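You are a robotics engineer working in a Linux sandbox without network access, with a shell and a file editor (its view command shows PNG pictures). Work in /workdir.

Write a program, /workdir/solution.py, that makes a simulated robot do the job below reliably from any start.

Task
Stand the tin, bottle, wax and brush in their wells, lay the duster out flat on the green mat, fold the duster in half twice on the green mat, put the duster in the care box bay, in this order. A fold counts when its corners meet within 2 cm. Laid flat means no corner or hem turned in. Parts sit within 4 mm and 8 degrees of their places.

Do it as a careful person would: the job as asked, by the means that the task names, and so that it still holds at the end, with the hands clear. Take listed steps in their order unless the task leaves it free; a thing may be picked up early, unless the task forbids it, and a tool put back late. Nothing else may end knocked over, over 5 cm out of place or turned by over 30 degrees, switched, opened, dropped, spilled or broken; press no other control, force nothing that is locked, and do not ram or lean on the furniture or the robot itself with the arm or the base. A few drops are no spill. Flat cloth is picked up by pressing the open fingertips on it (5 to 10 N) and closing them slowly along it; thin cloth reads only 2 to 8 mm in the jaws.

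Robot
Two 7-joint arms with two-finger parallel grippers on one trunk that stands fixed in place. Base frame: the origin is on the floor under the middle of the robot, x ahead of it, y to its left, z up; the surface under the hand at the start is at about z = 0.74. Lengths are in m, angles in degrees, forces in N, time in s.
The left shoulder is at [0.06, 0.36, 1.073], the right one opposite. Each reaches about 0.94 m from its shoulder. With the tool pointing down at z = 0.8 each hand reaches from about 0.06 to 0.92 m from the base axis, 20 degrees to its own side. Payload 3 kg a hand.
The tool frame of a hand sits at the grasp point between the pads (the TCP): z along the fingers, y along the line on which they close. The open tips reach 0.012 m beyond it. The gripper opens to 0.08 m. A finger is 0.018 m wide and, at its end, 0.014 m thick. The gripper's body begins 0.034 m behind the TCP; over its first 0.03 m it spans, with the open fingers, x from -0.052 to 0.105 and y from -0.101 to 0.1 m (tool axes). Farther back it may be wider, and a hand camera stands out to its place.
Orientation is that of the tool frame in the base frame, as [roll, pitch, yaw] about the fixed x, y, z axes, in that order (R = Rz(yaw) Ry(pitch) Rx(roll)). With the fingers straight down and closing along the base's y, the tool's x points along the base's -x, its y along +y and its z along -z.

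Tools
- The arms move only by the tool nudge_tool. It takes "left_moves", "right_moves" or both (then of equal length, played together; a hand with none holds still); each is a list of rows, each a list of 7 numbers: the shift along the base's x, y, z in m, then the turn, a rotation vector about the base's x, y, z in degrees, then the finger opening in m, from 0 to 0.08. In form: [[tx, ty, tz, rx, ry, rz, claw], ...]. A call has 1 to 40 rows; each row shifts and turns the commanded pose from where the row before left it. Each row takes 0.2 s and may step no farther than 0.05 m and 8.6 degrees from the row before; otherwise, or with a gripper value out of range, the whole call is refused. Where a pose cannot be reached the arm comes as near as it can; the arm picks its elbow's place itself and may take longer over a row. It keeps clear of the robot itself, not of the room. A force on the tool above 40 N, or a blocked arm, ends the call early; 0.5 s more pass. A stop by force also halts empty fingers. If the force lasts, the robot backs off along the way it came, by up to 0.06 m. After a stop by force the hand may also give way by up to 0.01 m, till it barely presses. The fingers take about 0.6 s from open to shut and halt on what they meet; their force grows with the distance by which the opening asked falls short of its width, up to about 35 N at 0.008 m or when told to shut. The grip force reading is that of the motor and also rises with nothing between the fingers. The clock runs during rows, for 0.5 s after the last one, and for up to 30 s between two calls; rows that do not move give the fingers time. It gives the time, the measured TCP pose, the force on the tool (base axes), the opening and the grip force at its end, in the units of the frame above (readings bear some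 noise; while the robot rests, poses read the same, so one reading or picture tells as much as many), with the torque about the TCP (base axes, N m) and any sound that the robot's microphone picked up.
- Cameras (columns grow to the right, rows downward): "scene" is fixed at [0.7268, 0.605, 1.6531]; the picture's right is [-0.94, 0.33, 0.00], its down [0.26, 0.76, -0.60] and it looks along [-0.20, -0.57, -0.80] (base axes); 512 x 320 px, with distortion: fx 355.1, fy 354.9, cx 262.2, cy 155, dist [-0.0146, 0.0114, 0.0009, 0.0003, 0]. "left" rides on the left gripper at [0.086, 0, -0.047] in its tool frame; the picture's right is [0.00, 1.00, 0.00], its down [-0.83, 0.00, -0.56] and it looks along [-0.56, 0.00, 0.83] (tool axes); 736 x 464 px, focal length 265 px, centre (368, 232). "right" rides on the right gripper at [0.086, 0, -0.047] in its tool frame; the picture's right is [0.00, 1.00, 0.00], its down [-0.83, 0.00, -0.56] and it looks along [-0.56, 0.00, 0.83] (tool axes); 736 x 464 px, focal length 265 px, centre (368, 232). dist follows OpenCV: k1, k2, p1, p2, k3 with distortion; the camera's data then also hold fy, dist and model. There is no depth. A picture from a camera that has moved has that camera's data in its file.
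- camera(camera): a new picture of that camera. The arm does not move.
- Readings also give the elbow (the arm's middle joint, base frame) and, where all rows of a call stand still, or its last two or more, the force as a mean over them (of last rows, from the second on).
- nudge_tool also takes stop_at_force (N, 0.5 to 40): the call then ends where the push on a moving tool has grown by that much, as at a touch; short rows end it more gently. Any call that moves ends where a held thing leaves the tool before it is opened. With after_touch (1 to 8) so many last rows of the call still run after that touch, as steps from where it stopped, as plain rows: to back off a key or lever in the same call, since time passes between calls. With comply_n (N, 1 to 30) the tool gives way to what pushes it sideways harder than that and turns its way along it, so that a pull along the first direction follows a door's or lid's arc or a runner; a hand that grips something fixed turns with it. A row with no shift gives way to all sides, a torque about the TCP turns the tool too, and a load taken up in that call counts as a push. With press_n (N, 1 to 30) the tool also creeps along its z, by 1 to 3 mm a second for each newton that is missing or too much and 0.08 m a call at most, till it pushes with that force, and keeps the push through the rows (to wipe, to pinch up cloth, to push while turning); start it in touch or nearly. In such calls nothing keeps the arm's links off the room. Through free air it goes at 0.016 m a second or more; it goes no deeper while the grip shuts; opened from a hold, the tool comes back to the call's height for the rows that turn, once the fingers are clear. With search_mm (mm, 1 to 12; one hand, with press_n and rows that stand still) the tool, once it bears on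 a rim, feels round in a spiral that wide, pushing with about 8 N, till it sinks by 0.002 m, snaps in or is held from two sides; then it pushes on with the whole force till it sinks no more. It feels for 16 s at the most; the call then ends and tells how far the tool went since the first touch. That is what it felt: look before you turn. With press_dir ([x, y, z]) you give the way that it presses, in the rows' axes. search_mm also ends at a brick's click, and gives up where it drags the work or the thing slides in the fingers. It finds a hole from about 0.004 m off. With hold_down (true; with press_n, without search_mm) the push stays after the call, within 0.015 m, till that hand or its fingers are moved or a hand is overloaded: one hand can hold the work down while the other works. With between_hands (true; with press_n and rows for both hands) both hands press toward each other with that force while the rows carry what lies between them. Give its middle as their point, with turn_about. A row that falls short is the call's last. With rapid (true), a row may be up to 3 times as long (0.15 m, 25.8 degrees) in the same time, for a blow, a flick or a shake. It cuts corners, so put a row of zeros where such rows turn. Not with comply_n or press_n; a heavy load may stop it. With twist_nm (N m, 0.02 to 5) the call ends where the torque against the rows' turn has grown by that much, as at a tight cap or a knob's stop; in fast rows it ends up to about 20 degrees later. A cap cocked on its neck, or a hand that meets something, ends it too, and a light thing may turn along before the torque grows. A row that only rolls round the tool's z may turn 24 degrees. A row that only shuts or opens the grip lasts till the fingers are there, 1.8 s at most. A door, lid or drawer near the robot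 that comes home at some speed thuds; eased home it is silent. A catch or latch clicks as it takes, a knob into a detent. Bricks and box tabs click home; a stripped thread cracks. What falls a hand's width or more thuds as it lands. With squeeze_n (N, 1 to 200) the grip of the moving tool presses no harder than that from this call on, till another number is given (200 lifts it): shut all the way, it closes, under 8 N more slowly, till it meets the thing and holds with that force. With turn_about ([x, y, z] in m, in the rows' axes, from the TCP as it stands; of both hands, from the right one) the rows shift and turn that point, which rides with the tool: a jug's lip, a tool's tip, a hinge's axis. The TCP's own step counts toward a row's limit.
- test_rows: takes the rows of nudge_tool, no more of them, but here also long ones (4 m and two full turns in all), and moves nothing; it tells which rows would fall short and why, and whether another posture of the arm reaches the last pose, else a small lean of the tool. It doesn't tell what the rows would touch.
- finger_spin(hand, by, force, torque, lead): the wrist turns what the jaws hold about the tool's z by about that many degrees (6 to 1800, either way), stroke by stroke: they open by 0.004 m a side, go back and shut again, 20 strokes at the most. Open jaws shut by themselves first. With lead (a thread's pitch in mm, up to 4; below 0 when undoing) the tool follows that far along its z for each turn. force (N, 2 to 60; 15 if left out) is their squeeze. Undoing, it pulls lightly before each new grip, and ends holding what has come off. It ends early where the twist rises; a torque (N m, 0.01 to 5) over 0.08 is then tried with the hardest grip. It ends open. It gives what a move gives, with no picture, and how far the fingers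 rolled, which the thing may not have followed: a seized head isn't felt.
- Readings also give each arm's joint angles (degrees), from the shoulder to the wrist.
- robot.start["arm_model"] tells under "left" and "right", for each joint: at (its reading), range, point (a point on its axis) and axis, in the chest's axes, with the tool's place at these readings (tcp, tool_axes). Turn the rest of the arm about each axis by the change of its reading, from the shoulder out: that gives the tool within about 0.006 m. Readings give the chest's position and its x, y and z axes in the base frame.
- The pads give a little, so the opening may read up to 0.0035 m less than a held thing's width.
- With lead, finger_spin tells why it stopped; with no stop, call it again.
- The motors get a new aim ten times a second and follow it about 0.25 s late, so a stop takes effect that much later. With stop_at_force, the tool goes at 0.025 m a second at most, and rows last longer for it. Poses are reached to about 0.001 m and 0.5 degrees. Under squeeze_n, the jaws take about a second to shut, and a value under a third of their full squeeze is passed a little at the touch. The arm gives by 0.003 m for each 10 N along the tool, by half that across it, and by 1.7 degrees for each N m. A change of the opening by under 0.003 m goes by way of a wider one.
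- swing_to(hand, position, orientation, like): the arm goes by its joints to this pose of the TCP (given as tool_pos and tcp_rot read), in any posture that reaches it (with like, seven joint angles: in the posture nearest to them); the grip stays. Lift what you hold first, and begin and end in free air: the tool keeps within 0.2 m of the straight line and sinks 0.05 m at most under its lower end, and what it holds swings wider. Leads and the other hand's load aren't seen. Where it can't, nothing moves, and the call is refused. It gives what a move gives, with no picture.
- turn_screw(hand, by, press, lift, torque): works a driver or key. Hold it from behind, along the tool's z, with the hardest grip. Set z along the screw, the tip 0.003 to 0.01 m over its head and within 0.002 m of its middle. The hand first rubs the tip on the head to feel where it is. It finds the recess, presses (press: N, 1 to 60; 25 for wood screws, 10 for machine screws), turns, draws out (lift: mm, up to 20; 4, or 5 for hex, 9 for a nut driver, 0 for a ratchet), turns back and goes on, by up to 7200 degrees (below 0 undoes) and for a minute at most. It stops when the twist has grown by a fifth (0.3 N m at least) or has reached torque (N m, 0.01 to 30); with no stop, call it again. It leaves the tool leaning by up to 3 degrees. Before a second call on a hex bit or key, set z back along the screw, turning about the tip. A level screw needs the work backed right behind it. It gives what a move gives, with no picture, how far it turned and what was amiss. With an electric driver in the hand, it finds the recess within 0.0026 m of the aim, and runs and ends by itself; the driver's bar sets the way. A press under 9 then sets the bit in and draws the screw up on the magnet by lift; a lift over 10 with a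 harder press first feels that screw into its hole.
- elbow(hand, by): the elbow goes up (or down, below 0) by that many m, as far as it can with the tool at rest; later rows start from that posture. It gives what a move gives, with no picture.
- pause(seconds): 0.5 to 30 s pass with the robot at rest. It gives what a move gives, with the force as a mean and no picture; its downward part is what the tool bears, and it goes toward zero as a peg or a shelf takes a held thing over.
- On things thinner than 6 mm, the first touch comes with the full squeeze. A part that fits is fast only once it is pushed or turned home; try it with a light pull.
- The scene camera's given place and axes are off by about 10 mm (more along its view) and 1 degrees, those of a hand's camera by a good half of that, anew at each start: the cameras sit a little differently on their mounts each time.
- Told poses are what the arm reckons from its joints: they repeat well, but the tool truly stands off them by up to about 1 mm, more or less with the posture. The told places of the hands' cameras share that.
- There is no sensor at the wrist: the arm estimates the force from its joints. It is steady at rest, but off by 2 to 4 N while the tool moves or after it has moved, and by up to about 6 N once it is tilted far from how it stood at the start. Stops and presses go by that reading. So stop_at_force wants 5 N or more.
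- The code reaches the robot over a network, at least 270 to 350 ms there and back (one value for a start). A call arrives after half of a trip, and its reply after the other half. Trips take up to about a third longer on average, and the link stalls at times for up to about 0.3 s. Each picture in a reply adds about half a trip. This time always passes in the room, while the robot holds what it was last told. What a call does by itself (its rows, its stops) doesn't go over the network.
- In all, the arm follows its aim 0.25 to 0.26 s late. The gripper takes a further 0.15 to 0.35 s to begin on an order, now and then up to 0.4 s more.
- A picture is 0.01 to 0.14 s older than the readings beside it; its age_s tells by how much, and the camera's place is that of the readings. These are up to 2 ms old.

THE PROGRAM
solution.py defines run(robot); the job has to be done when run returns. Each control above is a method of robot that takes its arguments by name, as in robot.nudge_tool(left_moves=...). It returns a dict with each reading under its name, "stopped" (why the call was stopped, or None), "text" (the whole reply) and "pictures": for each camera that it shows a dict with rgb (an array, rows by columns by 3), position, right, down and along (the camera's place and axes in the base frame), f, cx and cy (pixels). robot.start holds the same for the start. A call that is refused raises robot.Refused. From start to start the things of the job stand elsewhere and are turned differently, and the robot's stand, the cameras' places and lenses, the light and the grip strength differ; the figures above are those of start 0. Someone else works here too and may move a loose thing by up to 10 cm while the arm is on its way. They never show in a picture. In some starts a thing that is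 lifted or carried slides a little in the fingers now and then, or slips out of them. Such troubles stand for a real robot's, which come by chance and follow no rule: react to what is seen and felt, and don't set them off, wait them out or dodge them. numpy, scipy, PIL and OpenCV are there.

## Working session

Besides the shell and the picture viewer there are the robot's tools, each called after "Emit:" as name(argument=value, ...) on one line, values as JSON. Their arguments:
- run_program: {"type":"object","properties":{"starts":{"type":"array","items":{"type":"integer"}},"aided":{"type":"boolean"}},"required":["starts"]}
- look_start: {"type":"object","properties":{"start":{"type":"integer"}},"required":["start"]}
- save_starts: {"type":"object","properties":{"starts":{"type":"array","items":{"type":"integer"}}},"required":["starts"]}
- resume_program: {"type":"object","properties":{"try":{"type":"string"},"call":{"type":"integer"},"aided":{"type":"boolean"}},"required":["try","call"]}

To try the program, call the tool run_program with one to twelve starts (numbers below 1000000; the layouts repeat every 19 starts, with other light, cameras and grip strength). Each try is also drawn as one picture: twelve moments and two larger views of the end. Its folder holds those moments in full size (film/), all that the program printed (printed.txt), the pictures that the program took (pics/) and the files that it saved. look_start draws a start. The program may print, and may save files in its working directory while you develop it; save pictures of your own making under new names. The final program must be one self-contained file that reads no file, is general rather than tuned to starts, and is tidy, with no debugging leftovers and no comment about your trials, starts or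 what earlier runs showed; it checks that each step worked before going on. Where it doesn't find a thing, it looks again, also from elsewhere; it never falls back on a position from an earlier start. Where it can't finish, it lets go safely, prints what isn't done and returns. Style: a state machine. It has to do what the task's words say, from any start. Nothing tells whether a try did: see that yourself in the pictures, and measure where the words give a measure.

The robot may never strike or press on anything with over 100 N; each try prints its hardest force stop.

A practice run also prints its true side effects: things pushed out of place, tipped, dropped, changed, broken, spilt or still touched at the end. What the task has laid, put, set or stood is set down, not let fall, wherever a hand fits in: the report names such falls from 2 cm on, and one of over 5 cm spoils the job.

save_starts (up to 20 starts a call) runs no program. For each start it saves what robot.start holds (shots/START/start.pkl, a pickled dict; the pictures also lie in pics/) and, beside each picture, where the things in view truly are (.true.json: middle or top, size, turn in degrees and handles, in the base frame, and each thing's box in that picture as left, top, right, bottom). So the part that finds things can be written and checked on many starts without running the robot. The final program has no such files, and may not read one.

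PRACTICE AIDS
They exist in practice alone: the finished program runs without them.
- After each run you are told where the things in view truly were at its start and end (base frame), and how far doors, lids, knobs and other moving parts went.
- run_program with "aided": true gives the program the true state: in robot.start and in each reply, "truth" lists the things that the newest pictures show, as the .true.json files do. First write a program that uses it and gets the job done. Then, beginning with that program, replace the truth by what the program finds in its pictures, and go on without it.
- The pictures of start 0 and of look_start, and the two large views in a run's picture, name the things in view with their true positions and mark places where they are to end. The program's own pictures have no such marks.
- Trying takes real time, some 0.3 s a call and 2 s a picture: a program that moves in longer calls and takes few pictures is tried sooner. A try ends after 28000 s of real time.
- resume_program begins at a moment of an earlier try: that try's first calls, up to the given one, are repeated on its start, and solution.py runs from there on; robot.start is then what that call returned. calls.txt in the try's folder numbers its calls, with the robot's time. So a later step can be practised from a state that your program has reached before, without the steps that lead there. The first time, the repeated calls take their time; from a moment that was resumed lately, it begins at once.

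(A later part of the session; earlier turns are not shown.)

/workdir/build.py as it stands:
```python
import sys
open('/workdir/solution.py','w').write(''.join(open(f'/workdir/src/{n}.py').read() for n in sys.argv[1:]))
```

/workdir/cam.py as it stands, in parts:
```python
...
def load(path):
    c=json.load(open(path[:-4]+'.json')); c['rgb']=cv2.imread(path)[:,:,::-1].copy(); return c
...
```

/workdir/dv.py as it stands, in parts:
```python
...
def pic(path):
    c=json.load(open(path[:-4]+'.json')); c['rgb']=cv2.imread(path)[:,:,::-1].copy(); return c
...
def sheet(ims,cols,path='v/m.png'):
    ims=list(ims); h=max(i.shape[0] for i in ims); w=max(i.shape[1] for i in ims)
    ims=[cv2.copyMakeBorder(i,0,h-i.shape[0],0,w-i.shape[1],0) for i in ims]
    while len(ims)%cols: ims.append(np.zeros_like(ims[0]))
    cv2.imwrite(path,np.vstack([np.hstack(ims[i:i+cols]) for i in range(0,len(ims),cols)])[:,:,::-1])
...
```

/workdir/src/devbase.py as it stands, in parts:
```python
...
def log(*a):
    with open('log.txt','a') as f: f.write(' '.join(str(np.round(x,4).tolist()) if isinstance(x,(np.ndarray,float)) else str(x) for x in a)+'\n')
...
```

```bash
cd /workdir && python3 - <<'E'
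from dv import *
import re
ims=[]
for s in (3,4,7,9,11,15):
    d=f'runs/025_start{s}'; L=open(d+'/log.txt').read().split('\n')
    k=next(i for i,l in enumerate(L) if l.startswith('ACT fold1'))
    f=[re.search(r'pic (\S+)',l)[1] for l in L[k:] if 'scene' in l]
    mat=pickle.load(open(d+'/cal.dev','rb'))[2][0]
    for j,x in enumerate(f[:4]):
        p=pic(d+'/pics/'+x); im=p['rgb']; q=np.array(mat)+[-0.07,0,0.04]-p['position']; u=int(p['cx']+p['f']*(q@p['right'])/(q@p['along'])); v=int(p['cy']+p['f']*(q@p['down'])/(q@p['along']))
        ims.append(cv2.resize(im[max(0,v-50):max(0,v-50)+90,u-55:u+55],None,fx=3,fy=3,interpolation=cv2.INTER_CUBIC))
sheet(ims,4)
E
```

```text
(no output)
```

View /workdir/v/m.png

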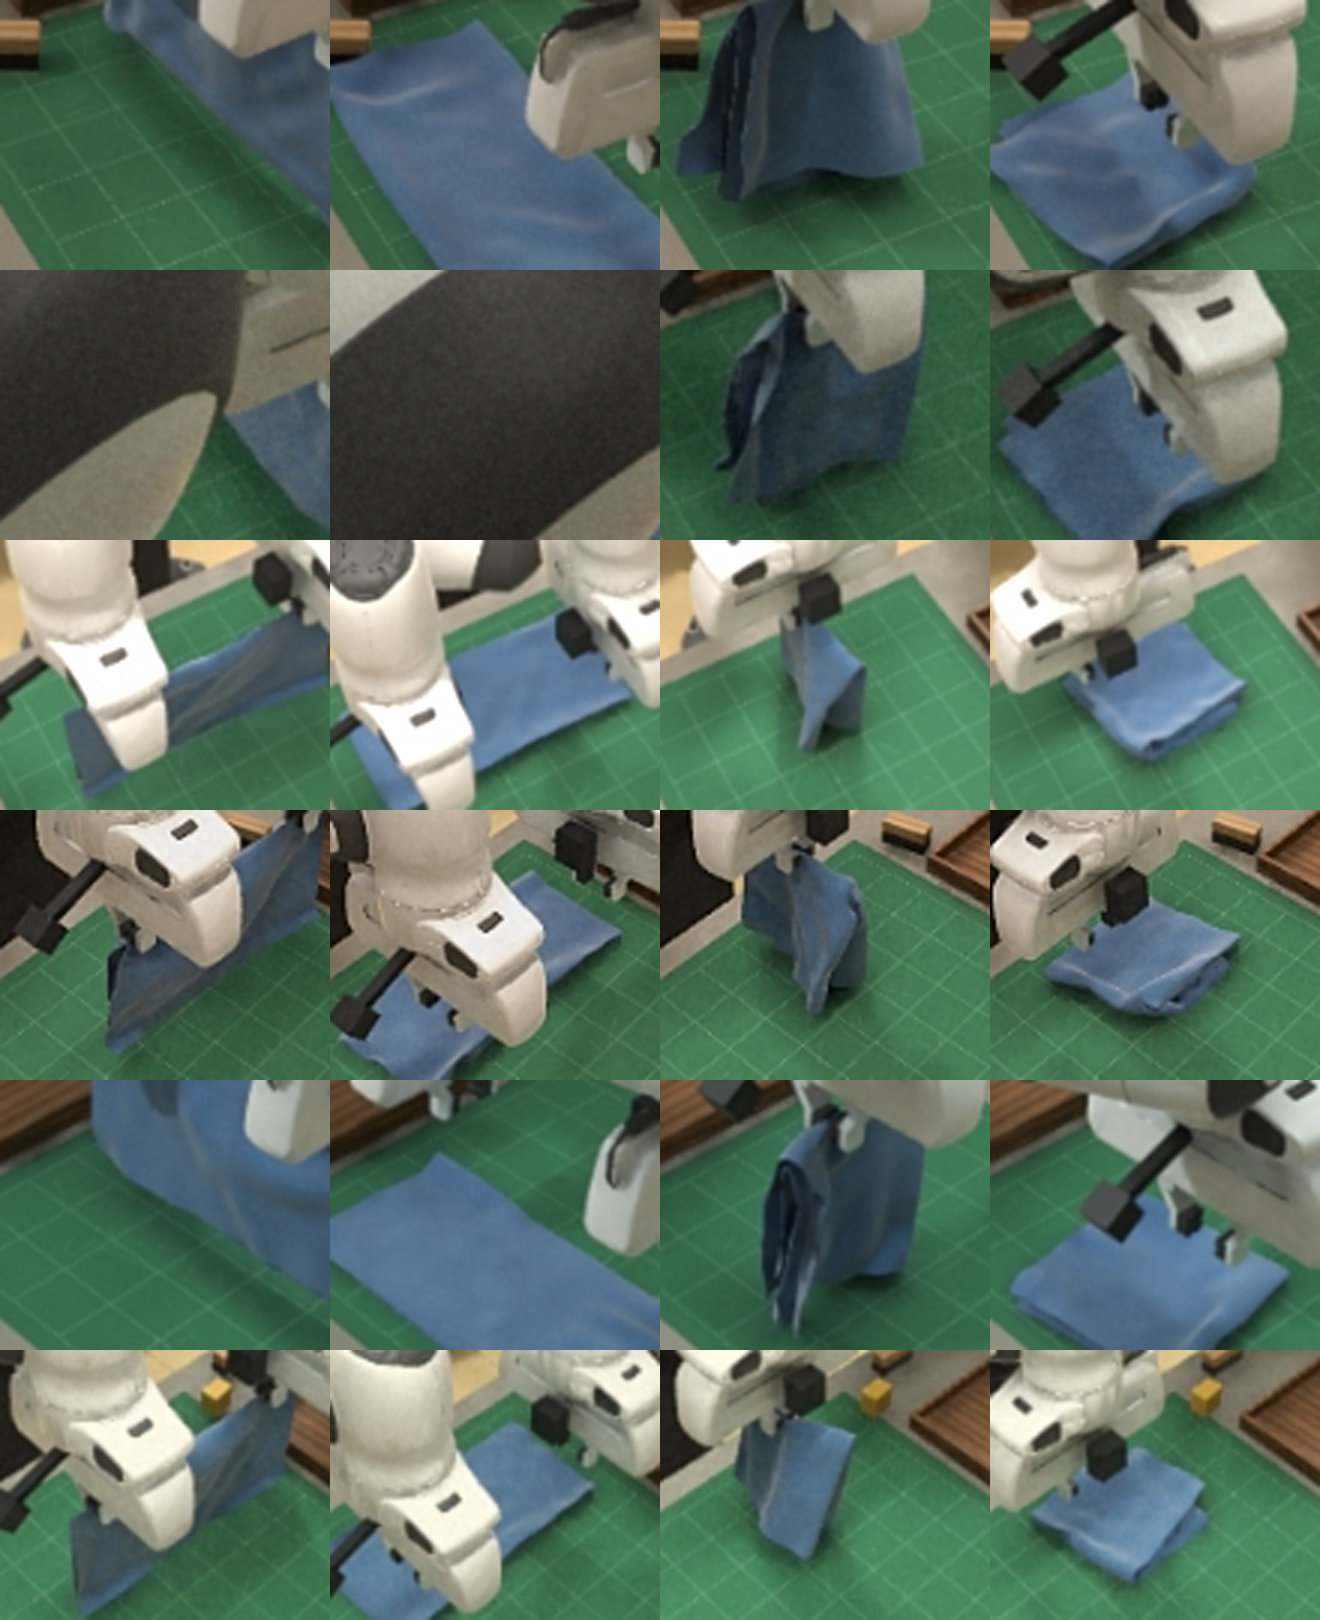

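```bash
cd /workdir && grep -B7 -E 'SETBACK (stopped|the left|the way)' runs/025_start{4,8}/log.txt -h | grep -v -E 'TRUE|pinched|lifted' | cut -c1-175; grep -n 'ACT fold2' -B8 runs/025_start17/log.txt | cut -c1-120; cat runs/025_start17/calls.txt | sed -n '55,64p' | cut -c1-100
```

```text
taut 0.3807 False [-0.4, -4.8, 0.3] [0.8, 4.8, 0.3]
#39 t=122.5 r=296 left [0.3295, 0.1075, 1.0432] rot [-179.8, 0.1, 90.1] F [0.7, -2.7, 0.0] w 0.002 q [25, -31, 17, 152, 11, 58, -55]  
#39 t=122.5 r=296 right [0.3302, -0.2696, 1.0435] rot [-179.9, 0.0, -90.1] F [0.7, 3.4, 0.0] w 0.0031 q [15, -49, 3, 165, 3, 64, -74]  
hanging 0.3747
#40 t=126.9 r=317 left [0.5651, 0.0761, 0.7873] rot [-179.7, 0.1, 90.1] F [1.0, -2.5, -0.5] w 0.002 q [18, 33, 11, 120, -12, 29, -52]  stopped in row 17 (left hand): the force
#40 t=126.9 r=317 right [0.5648, -0.2965, 0.7843] rot [179.1, 0.1, -89.9] F [1.1, 0.3, -1.9] w 0.0031 q [8, 25, -1, 134, 1, 22, -84]  stopped in row 17 (left hand): the force 
SETBACK stopped in row 17 (left hand): the force on the tool passed its limit at 40 N (the readings are from after the stop); the commanded pose is now the measured one
--
#53 t=160.4 r=402 left [0.4199, -0.1473, 0.7802] rot [179.9, 0.0, 131.8] F [1.0, 0.1, -0.5] w 0.0023 q [32, 42, 23, 109, -27, 35, 24]  
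#53 t=160.4 r=402 right [0.5419, -0.2904, 0.783] rot [-179.8, 8.9, -48.5] F [0.3, 0.2, -0.5] w 0.0029 q [13, 24, -5, 134, 21, 27, -142]  
#54 t=164.1 r=417 left [0.4199, -0.1452, 0.8301] rot [179.9, -0.1, 130.9] F [0.5, 2.1, -1.0] w 0.0023 q [28, 36, 28, 110, -26, 40, 22]  
#54 t=164.1 r=417 right [0.5307, -0.2805, 0.8536] rot [179.6, 7.6, -51.1] F [0.5, 0.3, -1.8] w 0.0029 q [-72, 56, 77, 134, -62, 57, -81]  
SETBACK the left arm fell short
--
#38 t=105.4 r=230 left [0.5294, -0.1005, 0.7848] rot [-180.0, 18.1, 129.3] F [1.1, -1.7, -1.5] w 0.0046 q [38, 40, 6, 114, -6, 8, -3]  
#38 t=105.4 r=230 right [0.6079, -0.2208, 0.7813] rot [-179.8, 0.0, -25.0] F [-1.5, -0.9, 0.8] w 0.0026 q [21, 32, -6, 122, 8, 26, -146]  
#39 t=107.6 r=240 left [0.5153, -0.1012, 0.8608] rot [179.3, 14.2, 125.7] F [-0.5, -2.1, 0.1] w 0.0046 q [37, 30, 8, 116, -6, 21, -6]  
#39 t=107.6 r=240 right [0.5755, -0.2238, 0.8894] rot [-179.9, 0.3, -39.6] F [0.1, -2.0, 0.7] w 0.0026 q [25, 14, -10, 131, 5, 36, -129]  
SETBACK the left arm fell short
--
#71 t=206.2 r=554 left [0.3302, 0.0096, 1.0628] rot [-179.8, 0.1, 89.6] F [2.2, -2.9, 0.5] w 0.0026 q [11, -23, 39, 138, 16, 61, -51] {'stop_at_force': 6} 
#71 t=206.2 r=554 right [0.33, -0.3714, 1.0628] rot [-179.9, -0.1, -89.9] F [1.4, 0.1, 1.5] w 0.0026 q [7, -54, -8, 164, -7, 70, -86] {'stop_at_force': 6} 
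taut 0.381 False [2.2, -2.9, 0.5] [1.4, 0.1, 1.5]
#72 t=207.3 r=559 left [0.3296, 0.0083, 1.0428] rot [179.8, -0.2, 90.1] F [0.8, -4.0, -0.6] w 0.0026 q [10, -21, 40, 140, 16, 57, -50]  
#72 t=207.3 r=559 right [0.3287, -0.3687, 1.0426] rot [-180.0, -0.1, -89.9] F [-0.1, 1.2, 2.5] w 0.0026 q [7, -54, -8, 167, -8, 67, -85]  
hanging 0.375
SETBACK the way for the duster is out of reach
136-   TRUE 0.51 [[0.527, 0.017, 0.741], [0.525, -0.276, 0.741], [0.524, -0.281, 0.744], [0.525, 0.013, 0.745]] top 0.75
137-#59 pic 080_scene.png
138-#60 t=180.6 r=482 left [0.3995, 0.58, 1.02] rot [179.8, 0.1, 134.6] F [0.0, -4.1, 0.3] w 0.0254 q [-22, -22, -10, 14
139-#61 t=184.9 r=486 right [0.5517, -0.1299, 1.0724] rot [179.9, -33.8, -0.4] F [-0.1, 1.7, -1.8] w 0.08 q [9, -11, 16,
140-#62 pic 083_right.png
141-outline 0.4974 True [([0.524, -0.285], 90, [0.15, 0.3], 1), ([0.672, -0.279], 89, [0.29, 0.15], 2), ([0.668, 0.012],
142-   TRUE 0.51 [[0.527, 0.017, 0.741], [0.525, -0.276, 0.741], [0.524, -0.281, 0.744], [0.525, 0.013, 0.745]] top 0.75
143-sides 1 [4.4877, 0.0353, -7.382, 0.5261] 0.9948 corner gaps [9, 4, 0, -1]
144:ACT fold2
55 161.7 s camera
56 167.6 s nudge_tool
57 174.1 s nudge_tool
58 175.7 s nudge_tool
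59 176.1 s camera
60 180.6 s nudge_tool
61 184.9 s nudge_tool
62 185.2 s camera
63 191.9 s nudge_tool
64 192.3 s camera
```

```bash
cd /workdir; ls; ls src; wc -l src/*.py; cat mk.sh; cat variants.txt; cat queue.txt
```

```text
__pycache__
build.py
cal8.pkl
cam.py
col8.pkl
dv.py
folds.py
heaps.py
kin.py
lg.py
lib.py
mk.sh
mm.py
mont.py
pics
poses8.pkl
queue.bak
queue.txt
runs
shots
show.sh
solution.py
src
start0
t_box.py
t_box2.py
t_cal.py
t_col.py
t_dbg.py
t_det.py
t_lab.py
t_one.py
t_out.py
t_parts.py
t_plan.py
t_pol.py
t_v.py
t_well.py
tops.py
v
variants.txt
a_head.py
b_arms.py
c_view.py
d_bench.py
d_parts.py
devbase.py
e_plan.py
exp1.py
exp2.py
exp3.py
exp4.py
exp5.py
exp6.py
f_outline.py
g_seat.py
h_cloth.py
i_job.py
old_h_cloth1.py
old_h_cloth2.py
old_h_cloth3.py
x1.py
    93 src/a_head.py
   158 src/b_arms.py
   234 src/c_view.py
   105 src/d_bench.py
   199 src/d_parts.py
    48 src/devbase.py
   192 src/e_plan.py
    99 src/exp1.py
    20 src/exp2.py
    19 src/exp3.py
    20 src/exp4.py
    26 src/exp5.py
     8 src/exp6.py
   130 src/f_outline.py
   238 src/g_seat.py
   410 src/h_cloth.py
   147 src/i_job.py
   306 src/old_h_cloth1.py
   372 src/old_h_cloth2.py
   401 src/old_h_cloth3.py
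    16 src/x1.py
  3241 total
#!/bin/bash
cd /workdir; python3 build.py a_head b_arms c_view d_bench d_parts e_plan f_outline devbase g_seat h_cloth ${@:-i_job}; python3 -m pyflakes solution.py 2>/dev/null | grep -v -E 'redefinition|imported' | head; python3 -c "import solution"
{'all':dict(skip=1,layings=6,setbacks=4,once=1),
 3:dict(), 7:dict(margin=0.045), 8:dict(margin=0.045), 9:dict(), 11:dict(), 15:dict(margin=0.045), 17:dict(), 4:dict(margin=0.045)}
```

```bash
cd /workdir; cat src/h_cloth.py
```

```text
# ------------------------------------------------------------------ holding the duster

# How to pinch: the opening, the TCP's way in from the edge, the layers under the fingers, and
# the least width which tells that they are all held.
Bite = namedtuple("Bite", "jaw inset layers least")
Hold = namedtuple("Hold", "pose bite")
TIP_BITE = Bite(0.045, 0.022, 2, 0.0008)
HEM_BITE = Bite(0.04, 0.012, 1, 0.0008)
FOLD_BITES = (Bite(0.05, 0.0, 1, 0.0015), Bite(0.06, 0.0, 2, 0.003))
SPINE_BITE = Bite(0.06, 0.026, 4, 0.0015)
LEAST_SPAN = 0.17
LAY_Z = TABLE_Z + 0.03
V = {}  # DEV


def edge_hold(p, outward, prefer, bite):
    """The hold whose jaws close across an edge at p, with its yaw nearest to the one given."""
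    return Hold(Pose(p - bite.inset * outward, tool(prefer + wrap(bearing(outward) + 90 - prefer, 180))), bite)


def yaw_of(pose):
    return tilt_and_yaw(pose.R)[1]


def on_tiptoe(pose, jaw, z):
    """The pose, raised or lowered until the lowest point of the hand is at this height."""
    return raised(pose, z - placed(pose, hand_points(jaw))[:, 2].min())


class Cloth:
    """Sees the duster, pinches it up, carries it and lets it go."""

    def __init__(self, bench):
        self.bench, self.arms = bench, bench.arms
        self.outline = None
        self.holds = {}
        self.missed = []

    def on_mat(self, x, y, z=TABLE_Z):
        """A point given from the middle of the mat, along its edges as seen from the robot."""
        return at_height(placed(self.bench.mat, (x, y, 0)), z)

    def obstacles(self):
        return Planner(self.bench.box, self.bench.parts, None).obstacles(None)

    def look(self, spot=None):
        """Take the duster's outline from straight above."""
        spot = self.on_mat(-0.08, 0) if spot is None else spot
        for aside in (*ASIDE, (0, 0.35, 0), (0, -0.25, 0)):
            hand = "left" if (spot + aside)[1] > max(0.0, self.bench.mat.p[1] + 0.2) else "right"
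            view = self.bench.look(hand, eye_pose(spot + aside, 180, 0, 0.42))
            try:
                self.outline = Outline(view, spot + aside)
            except Setback:
                continue
            log('outline', self.outline.area / SQUARE ** 2, self.outline.whole, [(np.round(c.p[:2], 3).tolist(), round(c.angle), np.round(c.runs, 2).tolist(), round(c.blunt * 1000)) for c in self.outline.corners()]); log_cloth(self.bench.robot)  # DEV
            if self.outline.whole:
                return self.outline
            spot = at_height(self.outline.middle - [0.09, 0, 0], TABLE_Z)
        raise Setback("the duster is not wholly in sight")

    def reaching(self, hand, p, yaw):
        """The pose with the least lean at which the hand gets to a point."""
        heading, obstacles = bearing(p - shoulder(hand)), self.obstacles()
        for lean, swerve in itertools.product(range(0, 61, 3), (0, 15, -15, 30, -30)):
            pose = Pose(p, tool(yaw, lean, heading + swerve))
            if within_reach(hand, pose, 0.005) and gap_to(obstacles, placed(pose, HAND_BODY)) > 0.008:
                return pose
        raise Setback("the way for the duster is out of reach")

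    def touching(self, hold):
        """The pose of a hold when the fingertips are just over the cloth."""
        ground = ground_level(self.bench.box, hold.pose.p)
        return on_tiptoe(hold.pose, hold.bite.jaw, ground + 0.002 + 0.0008 * hold.bite.layers)

    def workable(self, holds):
        """The holds, leaning about their closing lines no more than reach and room ask; or None."""
        obstacles, choices = self.obstacles(), {h: [] for h in holds}
        for (hand, (pose, bite)), lean in itertools.product(holds.items(), (0, 9, -9, 18, -18, 27, -27)):
            hold = Hold(Pose(pose.p, turn(lean * pose.R[:, 1]) @ pose.R), bite)
            low = self.touching(hold)
            if within_reach(hand, low, 0.005) and gap_to(obstacles, placed(low, hand_points(bite.jaw))) > 0.002:
                choices[hand].append((lean ** 2, hold, low))
        for choice in sorted(itertools.product(*choices.values()), key=lambda c: sum(cost for cost, _, _ in c)):
            poses = {h: low for h, (_, _, low) in zip(holds, choice)}
            if len(holds) == 1 or (cdist(*map(arm_balls, poses, poses.values())).min() > LEAST_SPAN - 0.005
                                   and self.arms.can_follow(*self.arms.overhead(**poses))):
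                return {h: hold for h, (_, hold, _) in zip(holds, choice)}

    def misses_at(self, p):
        return sum(norm((p - spot)[:2]) < 0.035 for spot in self.missed)

    def pinch(self, holds):
        """Press open fingertips on the cloth and close them slowly, after a last look at it.

        Fingers that straddle a narrow tip stay just clear of the bare mat instead.
        """
        arms = self.arms
        self.missed += [hold.pose.p for hold in holds.values()]
        arms.park(*[h for h in HANDS if h not in holds])
        above = {h: Pose(at_height(hold.pose.p, 0.84), hold.pose.R) for h, hold in holds.items()}
        arms.move(*arms.overhead(**above), *[still(h) for h in holds])
        low, pressing = {}, []
        for hand, hold in holds.items():
            close = Outline(self.bench.picture(hand), hold.pose.p, 0.1)
            shift = self.outline.correction(close, hold.pose.p)
            low[hand] = Pose(self.touching(hold).p + shift, hold.pose.R)
            tips = placed(hold.pose, [(0, s * (hold.bite.jaw / 2 + 0.005), 0) for s in (1, -1)])
            log('shift', hand, shift * 1000, [round(self.outline.depth(p) * 1000) for p in tips], 'lean', round(norm(tilt_and_yaw(hold.pose.R)[0])))  # DEV
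            if max(map(self.outline.depth, tips)) > 0.008:
                pressing.append(hand)
        arms.move({**{h: at_height(low[h].p, 0.82) for h in holds}, **{h + "_jaw": holds[h].bite.jaw for h in holds}, "rows": 2},
                  {h: raised(low[h], 0.012) for h in holds}, {**low, "step": 0.004}, step=0.02)
        self.holds = holds
        self.close([h for h in holds if h not in pressing], -0.0015)
        self.close(pressing, 0, press_n=8)
        log('pinched', [arms.width(h) * 1000 for h in holds], pressing); log_cloth(self.bench.robot)  # DEV
        arms.feel({h: raised(arms.aim[h], 0.03) for h in holds}, *[still(h) for h in holds], step=0.01)
        log('lifted', [arms.width(h) * 1000 for h in holds])  # DEV
        self.missed[-len(holds):] = [hold.pose.p for h, hold in holds.items() if arms.width(h) < 0.0008]
        if min(map(arms.width, holds)) < 0.0008:
            raise Setback("the fingers took up no cloth")

    def close(self, hands, settle, **options):
        """Shut jaws at an even pace: the rows creep, so that none of them waits for the fingers."""
        if hands:
            start = {h: raised(self.arms.aim[h], settle) for h in hands}
            count = int(min(self.holds[h].bite.jaw for h in hands) / V.get('pace', 0.004))
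            self.arms.move({**start, "rows": 3}, *[
                {**{h: placed(start[h], (V.get('creep', 0.0003) * (k % 2), 0, 0)) for h in hands},
                 **{h + "_jaw": (1 - k / count) * self.holds[h].bite.jaw for h in hands}} for k in range(1, count + 1)],
                {**dict.fromkeys(hands), "rows": 4}, **options)

    def carry(self, way, step=0.035):
        """Go through way points that map hands to a point and a yaw, leaning as needed."""
        arms = self.arms
        arms.move(*[{h: goal if isinstance(goal, Pose) else self.reaching(h, *goal) for h, goal in point.items()}
                    for point in way], step=step)
        arms.aim.update({h: arms.pose(h) for h in self.holds})
        if any(arms.width(h) < hold.bite.least for h, hold in self.holds.items()):
            raise Setback("the duster is not fully in the jaws")

    def let_go(self, ahead=None):
        """Open the jaws; with a way ahead, stroke the hem that they held out flat."""
        arms, holds = self.arms, self.holds
        arms.move({**{h + "_jaw": V.get('open', 0.025) for h in holds}, "rows": 4})
        self.holds = {}
        if ahead is not None:
            log_cloth(self.bench.robot)  # DEV
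            arms.feel(*[{h: self.skimming(h, arms.aim[h].p + s * HEM_BITE.jaw * ahead) for h in holds}
                        for s in (0, V.get('sweep', 1))], step=0.015)
        arms.move({h: raised(arms.aim[h], 0.08) for h in holds}, step=0.025)
        log_cloth(self.bench.robot)  # DEV

    def skimming(self, hand, p):
        """The pose in which the hand passes as low over the cloth as it can."""
        try:
            pose = self.reaching(hand, at_height(p, LAY_Z), yaw_of(self.arms.aim[hand]))
        except Setback:
            pose = self.arms.aim[hand]
        return on_tiptoe(pose, 0.025, TABLE_Z + V.get('skim', 0.004))

    def put_down(self):
        """Lay whatever the hands still hold of the duster down, and open them."""
        arms = self.arms
        if not self.holds:
            return
        holding = [h for h in self.holds if arms.width(h) > 0.0008]
        if len(holding) == 1 and arms.aim[holding[0]].p[2] > 0.87:
            self.holds = {holding[0]: self.holds[holding[0]]}
            arms.park(OTHER[holding[0]])
            return self.draw_out()
        if holding:
            arms.feel({h: at_height(arms.aim[h].p, LAY_Z + 0.005) for h in holding}, step=0.02)
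        self.let_go()

    def draw_out(self):
        """Hang the duster from the one hand that holds it, and draw it out across the mat."""
        (hand,) = self.holds
        now, yaw = self.arms.aim[hand], -90 * SIDE[hand]
        line = np.clip(0.57 - self.bench.mat.p[0], -0.08, 0.0)
        start = self.on_mat(line, 0.2, 1.16)
        end = self.on_mat(line - 0.03, -0.22 if hand == "right" else 0.0, LAY_Z)
        self.carry([{hand: (at_height(now.p, max(0.9, now.p[2])), yaw_of(now))},
                    {hand: (at_height((now.p + start) / 2, 1.17), yaw)}, {hand: (start, yaw)}], 0.045)
        self.carry([{hand: (start + s * (end - start), yaw)} for s in np.linspace(0, 1, 6)[1:]])
        self.let_go()


# ------------------------------------------------------------------ laying the duster out

# A way to lift the duster by both hands; `aside` is how far left of them its middle will hang.
Lift = namedtuple("Lift", "worth holds is_hem aside")


class Spreading:
    """Opens the duster by hanging it between both hands, at last by the two ends of one hem."""

    def __init__(self, cloth):
        self.cloth, self.arms = cloth, cloth.arms
        self.last_held = None

    def choose(self):
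        """The most promising lift that the hands can make, or None."""
        cloth = self.cloth
        for lift in sorted((*self.hem_lifts(), *self.tip_lifts()), key=lambda lift: -lift.worth):
            left, right = (lift.holds[h].pose.p for h in HANDS)
            if abs(wrap(bearing(left - right) - 90)) < 80 and max(map(cloth.misses_at, (left, right))) < 3:
                holds = cloth.workable(lift.holds)
                if holds:
                    return lift._replace(holds=holds)

    def step(self):
        cloth, outline = self.cloth, self.cloth.outline
        self.arms.park("left")
        lift = self.choose()
        if lift:
            log('ACT', 'hem' if lift.is_hem else 'tip', *[h.pose.p[:2] for h in lift.holds.values()], round(lift.worth, 3))  # DEV
            return self.lay_by_two(lift)
        tips = sorted(outline.tips(), key=lambda p: 0.1 * cloth.misses_at(p) - norm(p - outline.middle))
        for hand, p, flip in itertools.product(("right", "left"), tips, (1, -1)):
            holds = cloth.workable({hand: self.tip_hold(p, unit(outline.jut(p)), flip)})
            if holds:
                log('ACT drag', p[:2])  # DEV
                cloth.pinch(holds)
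                cloth.draw_out()
                cloth.missed, self.last_held = [], None
                return
        raise Setback("the duster is out of reach")

    def tip_hold(self, p, outward, flip=1):
        """The hold whose jaws close across a tip of the duster; deeper where one has failed."""
        inset = TIP_BITE.inset + 0.012 * self.cloth.misses_at(p - TIP_BITE.inset * outward)
        return Hold(Pose(p - inset * outward, tool(bearing(-flip * outward))), TIP_BITE)

    def hem_hold(self, hand, p, outward):
        """The hold whose jaws close across a hem; deeper where one has failed."""
        more = 0.008 * self.cloth.misses_at(p)
        return edge_hold(p, outward, -90 * SIDE[hand], HEM_BITE._replace(jaw=HEM_BITE.jaw + more, inset=HEM_BITE.inset + more))

    def is_last_fold(self, *points):
        """Whether points lie along the line that the duster last hung from, doubled."""
        return self.last_held is not None and self.cloth.outline.area < 0.8 * SQUARE ** 2 and (
            cdist(points, np.linspace(*self.last_held, 20)).min(1).max() < 0.07)

    def hem_lifts(self):
        """Lifts by two points of a long stretch of hem that starts at a square corner."""
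        outline, best = self.cloth.outline, V.get('margin', 0.016)
        for corner in filter(is_square, outline.corners()):
            for arm, run, side in zip(corner.arms, corner.runs, (1, -1)):
                along = unit(outline.nearest(corner.p + min(run, SQUARE) * arm) - corner.p)
                outward = -side * left_of(along)
                if run > SQUARE + 0.02 or self.is_last_fold(corner.p, corner.p + run * along):
                    continue
                for first, last in itertools.product({best, 0.016}, min(run, SQUARE) - np.arange(0.016, 0.12, 0.0145)):
                    ends = [corner.p + first * along, outline.nearest(corner.p + last * along)]
                    if last - first > LEAST_SPAN and outline.depth(ends[1] - 0.036 * outward) > 0.003:
                        worth = (0.5 - abs(first - best) - abs(SQUARE - best - last) - 0.04 * outward[0]
                                 - 0.04 * sum(map(self.cloth.misses_at, ends)))
                        yield Lift(worth, {h: self.hem_hold(h, p, outward) for h, p in zip(HANDS, sorted(ends, key=lambda p: -p[1]))},
                                   True, np.sign(along[1]) * (SQUARE - first - last) / 2)

    def tip_lifts(self):
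        """Lifts by two tips of the edge, the more like the ends of one hem the better."""
        outline = self.cloth.outline
        corners = list(filter(is_square, outline.corners()))
        for ends in itertools.combinations(outline.tips(), 2):
            ends = sorted(ends, key=lambda p: -p[1])
            along, span, holds = unit(ends[0] - ends[1]), norm(ends[0] - ends[1]), {}
            if span < LEAST_SPAN + 0.02 or self.is_last_fold(*ends):
                continue
            worth = min(span, 0.25, 0.56 - span)
            for hand, p in zip(HANDS, ends):
                holds[hand] = self.tip_hold(p, unit(unit(outline.jut(p)) + SIDE[hand] * along))
                worth += 2 * norm(outline.jut(p)) - 0.03 * self.cloth.misses_at(p)
                for corner in corners:
                    k = int(np.argmin([SIDE[hand] * arm @ along for arm in corner.arms]))
                    arm = corner.arms[k]
                    if norm(corner.p - p) < 0.015 and outline.area > 0.33 * SQUARE ** 2 and -SIDE[hand] * arm @ along > 0.8:
                        holds[hand] = self.hem_hold(hand, corner.p + 0.016 * arm, (2 * k - 1) * left_of(arm))
                        worth += 0.03
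            yield Lift(worth, holds, False, 0.0)

    def pull_taut(self, heading):
        """Draw the hands apart until the duster between them pulls."""
        arms, across = self.arms, compass(heading + 90)
        room = 0.38 - norm(arms.aim["left"].p - arms.aim["right"].p)
        arms.feel({h: arms.aim[h].p + SIDE[h] * room / 2 * across for h in HANDS}, step=V.get('pull', 0.002), stop_at_force=6)
        log('taut', norm(arms.pose("left").p - arms.pose("right").p), bool(arms.reading['stopped']), arms.reading['left_ft_force'], arms.reading['right_ft_force'])  # DEV
        return norm(arms.pose("left").p - arms.pose("right").p) - 0.006

    def lay_by_two(self, lift):
        """Hang the duster between both hands and lay it down, moving away from the robot."""
        cloth, arms, mat = self.cloth, self.arms, self.cloth.bench.mat
        cloth.pinch(lift.holds)
        cloth.missed = []
        left, right = (arms.pose(h).p for h in HANDS)
        span, ahead = norm(left - right) - 0.003, bearing(mat.R[:, 0])

        def pair(middle, z, heading):
            return {h: (at_height(middle + SIDE[h] * span / 2 * compass(heading + 90), z),
                        heading - 90 * SIDE[h]) for h in HANDS}

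        near = np.clip(0.42 - mat.p[0], 0.022 - MAT_HALF, 0.05 - MAT_HALF) - 0.03 * (not lift.is_hem)
        aside = np.clip(norm((mat.p - shoulder("left"))[:2]) - 0.76, 0, 0.02) - lift.aside
        depth = SQUARE - 0.03
        start, top = cloth.on_mat(near - 0.06, aside), TABLE_Z + depth + 0.035
        middle, heading = (left + right) / 2, bearing(left - right) - 90
        rise = [{h: Pose(p, arms.aim[h].R) for h, (p, _) in pair(middle, 0.82, heading).items()}]
        rise += [pair(middle + s * (start - middle), min(top + 0.02, 0.87 + 0.45 * s), heading + s * (ahead - heading))
                 for s in (0.35, 0.6, 0.8, 1)]
        cloth.carry(rise, 0.04)
        if not lift.is_hem:
            span = self.pull_taut(ahead)
            depth *= min(1, (SQUARE - 0.025) / span)
            aside = min(aside, 0.155 - span / 2)
            cloth.carry([pair(start, top, ahead)])
        log('hanging', span); log_cloth(cloth.bench.robot)  # DEV
        end, top = cloth.on_mat(near + depth, aside), TABLE_Z + depth + 0.035
        cloth.carry([pair(start + s * (end - start), top + s * (LAY_Z - top), ahead)
                     for s in np.linspace(0, 1, 8)], 0.03)
        self.last_held = [arms.aim[h].p for h in HANDS]
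        cloth.let_go(compass(ahead) if lift.is_hem else None)


# ------------------------------------------------------------------ folding and stowing the duster

class Folding:
    """Folds the duster by lifting it along its middle and laying the two halves down together."""

    def __init__(self, cloth):
        self.cloth, self.arms = cloth, cloth.arms

    def lies_folded(self, folds):
        """Whether the outline is that of the duster with so many neat folds."""
        outline = self.cloth.outline
        ring = outline.quadrangle()
        sides = np.linalg.norm(ring - np.roll(ring, -1, 0), axis=1)
        wanted = SQUARE / np.array([(1, 1), (1, 2), (2, 2)][folds] * 2)
        log('sides', folds, (sides - wanted) * 1000, outline.area / np.prod(wanted[:2]), 'corner gaps', [round(-outline.depth(p) * 1000) for p in ring])  # DEV
        if folds == 0:
            return (abs(sides - wanted).max() < 0.014 and outline.area > 0.945 * SQUARE ** 2
                    and min(map(outline.depth, ring)) > -0.011)
        return abs(sides - wanted).max() < 0.02 and abs(outline.area / np.prod(wanted[:2]) - 1) < 0.12

    def lies_on_mat(self):
        mat = self.cloth.bench.mat
        return abs((self.cloth.outline.points - mat.p) @ mat.R)[:, :2].max() < MAT_HALF

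    def side_points(self, share):
        """Points on the right and the left edge, this share of the way from the near edge."""
        near_left, near_right, far_right, far_left = self.cloth.outline.quadrangle()
        return near_right + share * (far_right - near_right), near_left + share * (far_left - near_left)

    def first_holds(self):
        """Holds near both ends of the line that halves the flat duster, or None."""
        right, left = self.side_points(0.5 + V.get('bias1', 0))
        along = unit(left - right)
        return self.cloth.workable({h: edge_hold(p - SIDE[h] * V.get('in1', 0.035) * along, left_of(along), -90 * SIDE[h], V.get('bite1', FOLD_BITES[0]))
                                    for h, p in zip(HANDS, (left, right))})

    def lay_hanging(self, length, foot, ahead, drag):
        """Lift the duster by the fold that is held, and lay it down with its hems at the foot."""
        cloth, starts = self.cloth, {h: self.arms.pose(h) for h in self.cloth.holds}
        middle = np.mean([pose.p for pose in starts.values()], 0)
        yaws = {h: yaw_of(pose) + wrap(bearing(ahead) + 90 - yaw_of(pose), 180) for h, pose in starts.items()}
        top = TABLE_Z + RIM_Z * (foot[2] > TABLE_Z) + length + 0.04

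        def held_at(p):
            return {h: (p + SIDE[h] * max(0, norm(pose.p - middle) - 0.001) * left_of(ahead), yaws[h]) for h, pose in starts.items()}

        foot = foot - drag * ahead
        cloth.carry([{h: (at_height(pose.p, top), yaw_of(pose)) for h, pose in starts.items()}], 0.025)
        dev_pic(cloth.bench.robot, 'scene'); log('hanging', [self.arms.width(h) * 1000 for h in starts]); log_cloth(cloth.bench.robot)  # DEV
        cloth.carry([held_at(at_height(foot, top))] + [
            held_at(foot + (length + drag) * (1 - s) * ahead + (0.018 + length * s ** V.get('pow', 0.8)) * UP)
            for s in np.linspace(1, 0, 7)], 0.025)
        log('laid'); log_cloth(cloth.bench.robot)  # DEV
        cloth.let_go()
        dev_pic(cloth.bench.robot, 'scene')  # DEV

    def fold_once(self, holds):
        cloth, mat = self.cloth, self.cloth.bench.mat
        cloth.pinch(holds)
        near = np.clip(0.45 - mat.p[0], 0.05 - MAT_HALF, 0.08 - MAT_HALF)
        self.lay_hanging((SQUARE - holds["left"].bite.jaw) / 2, cloth.on_mat(near, 0), mat.R[:, 0], V.get('drag1', 0.06))

    def fold_again(self):
        right, left = self.side_points(V.get('s', 0.4))
        across, bite = unit(right - left), V.get('bite2', FOLD_BITES[1])
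        hold = edge_hold((right + left) / 2, across, 0, bite)
        self.cloth.pinch({"right": hold})
        self.lay_hanging((norm(right - left) - bite.jaw) / 2, at_height(hold.pose.p - 0.08 * across, TABLE_Z), across,
                         V.get('drag', 0.06))

    def stow(self):
        """Hang the folded duster from its last fold, and lay it down in the bay the same way up."""
        box, share = self.cloth.bench.box, V.get('ss', 0.4)
        spine, hems = self.side_points(share)
        width, bite = norm(spine - hems), V.get('bite4', SPINE_BITE)
        self.cloth.pinch({"right": edge_hold(spine, unit(spine - hems), 0, bite)})
        self.lay_hanging(width - bite.inset - 0.01, placed(box, BAY_MIDDLE + [(share - 0.5) * SQUARE / 2, width / 2 - 0.01, 0]),
                         -box.R[:, 1], V.get('drag4', 0.03))

    def lies_in_bay(self):
        box = self.cloth.bench.box
        x, y, _ = ((self.cloth.outline.points - box.p) @ box.R).T
        return x.min() > BOX_WALL - BOX_HALF[0] and x.max() < INSERT_X and abs(y).max() < BOX_HALF[1] - BOX_WALL
```

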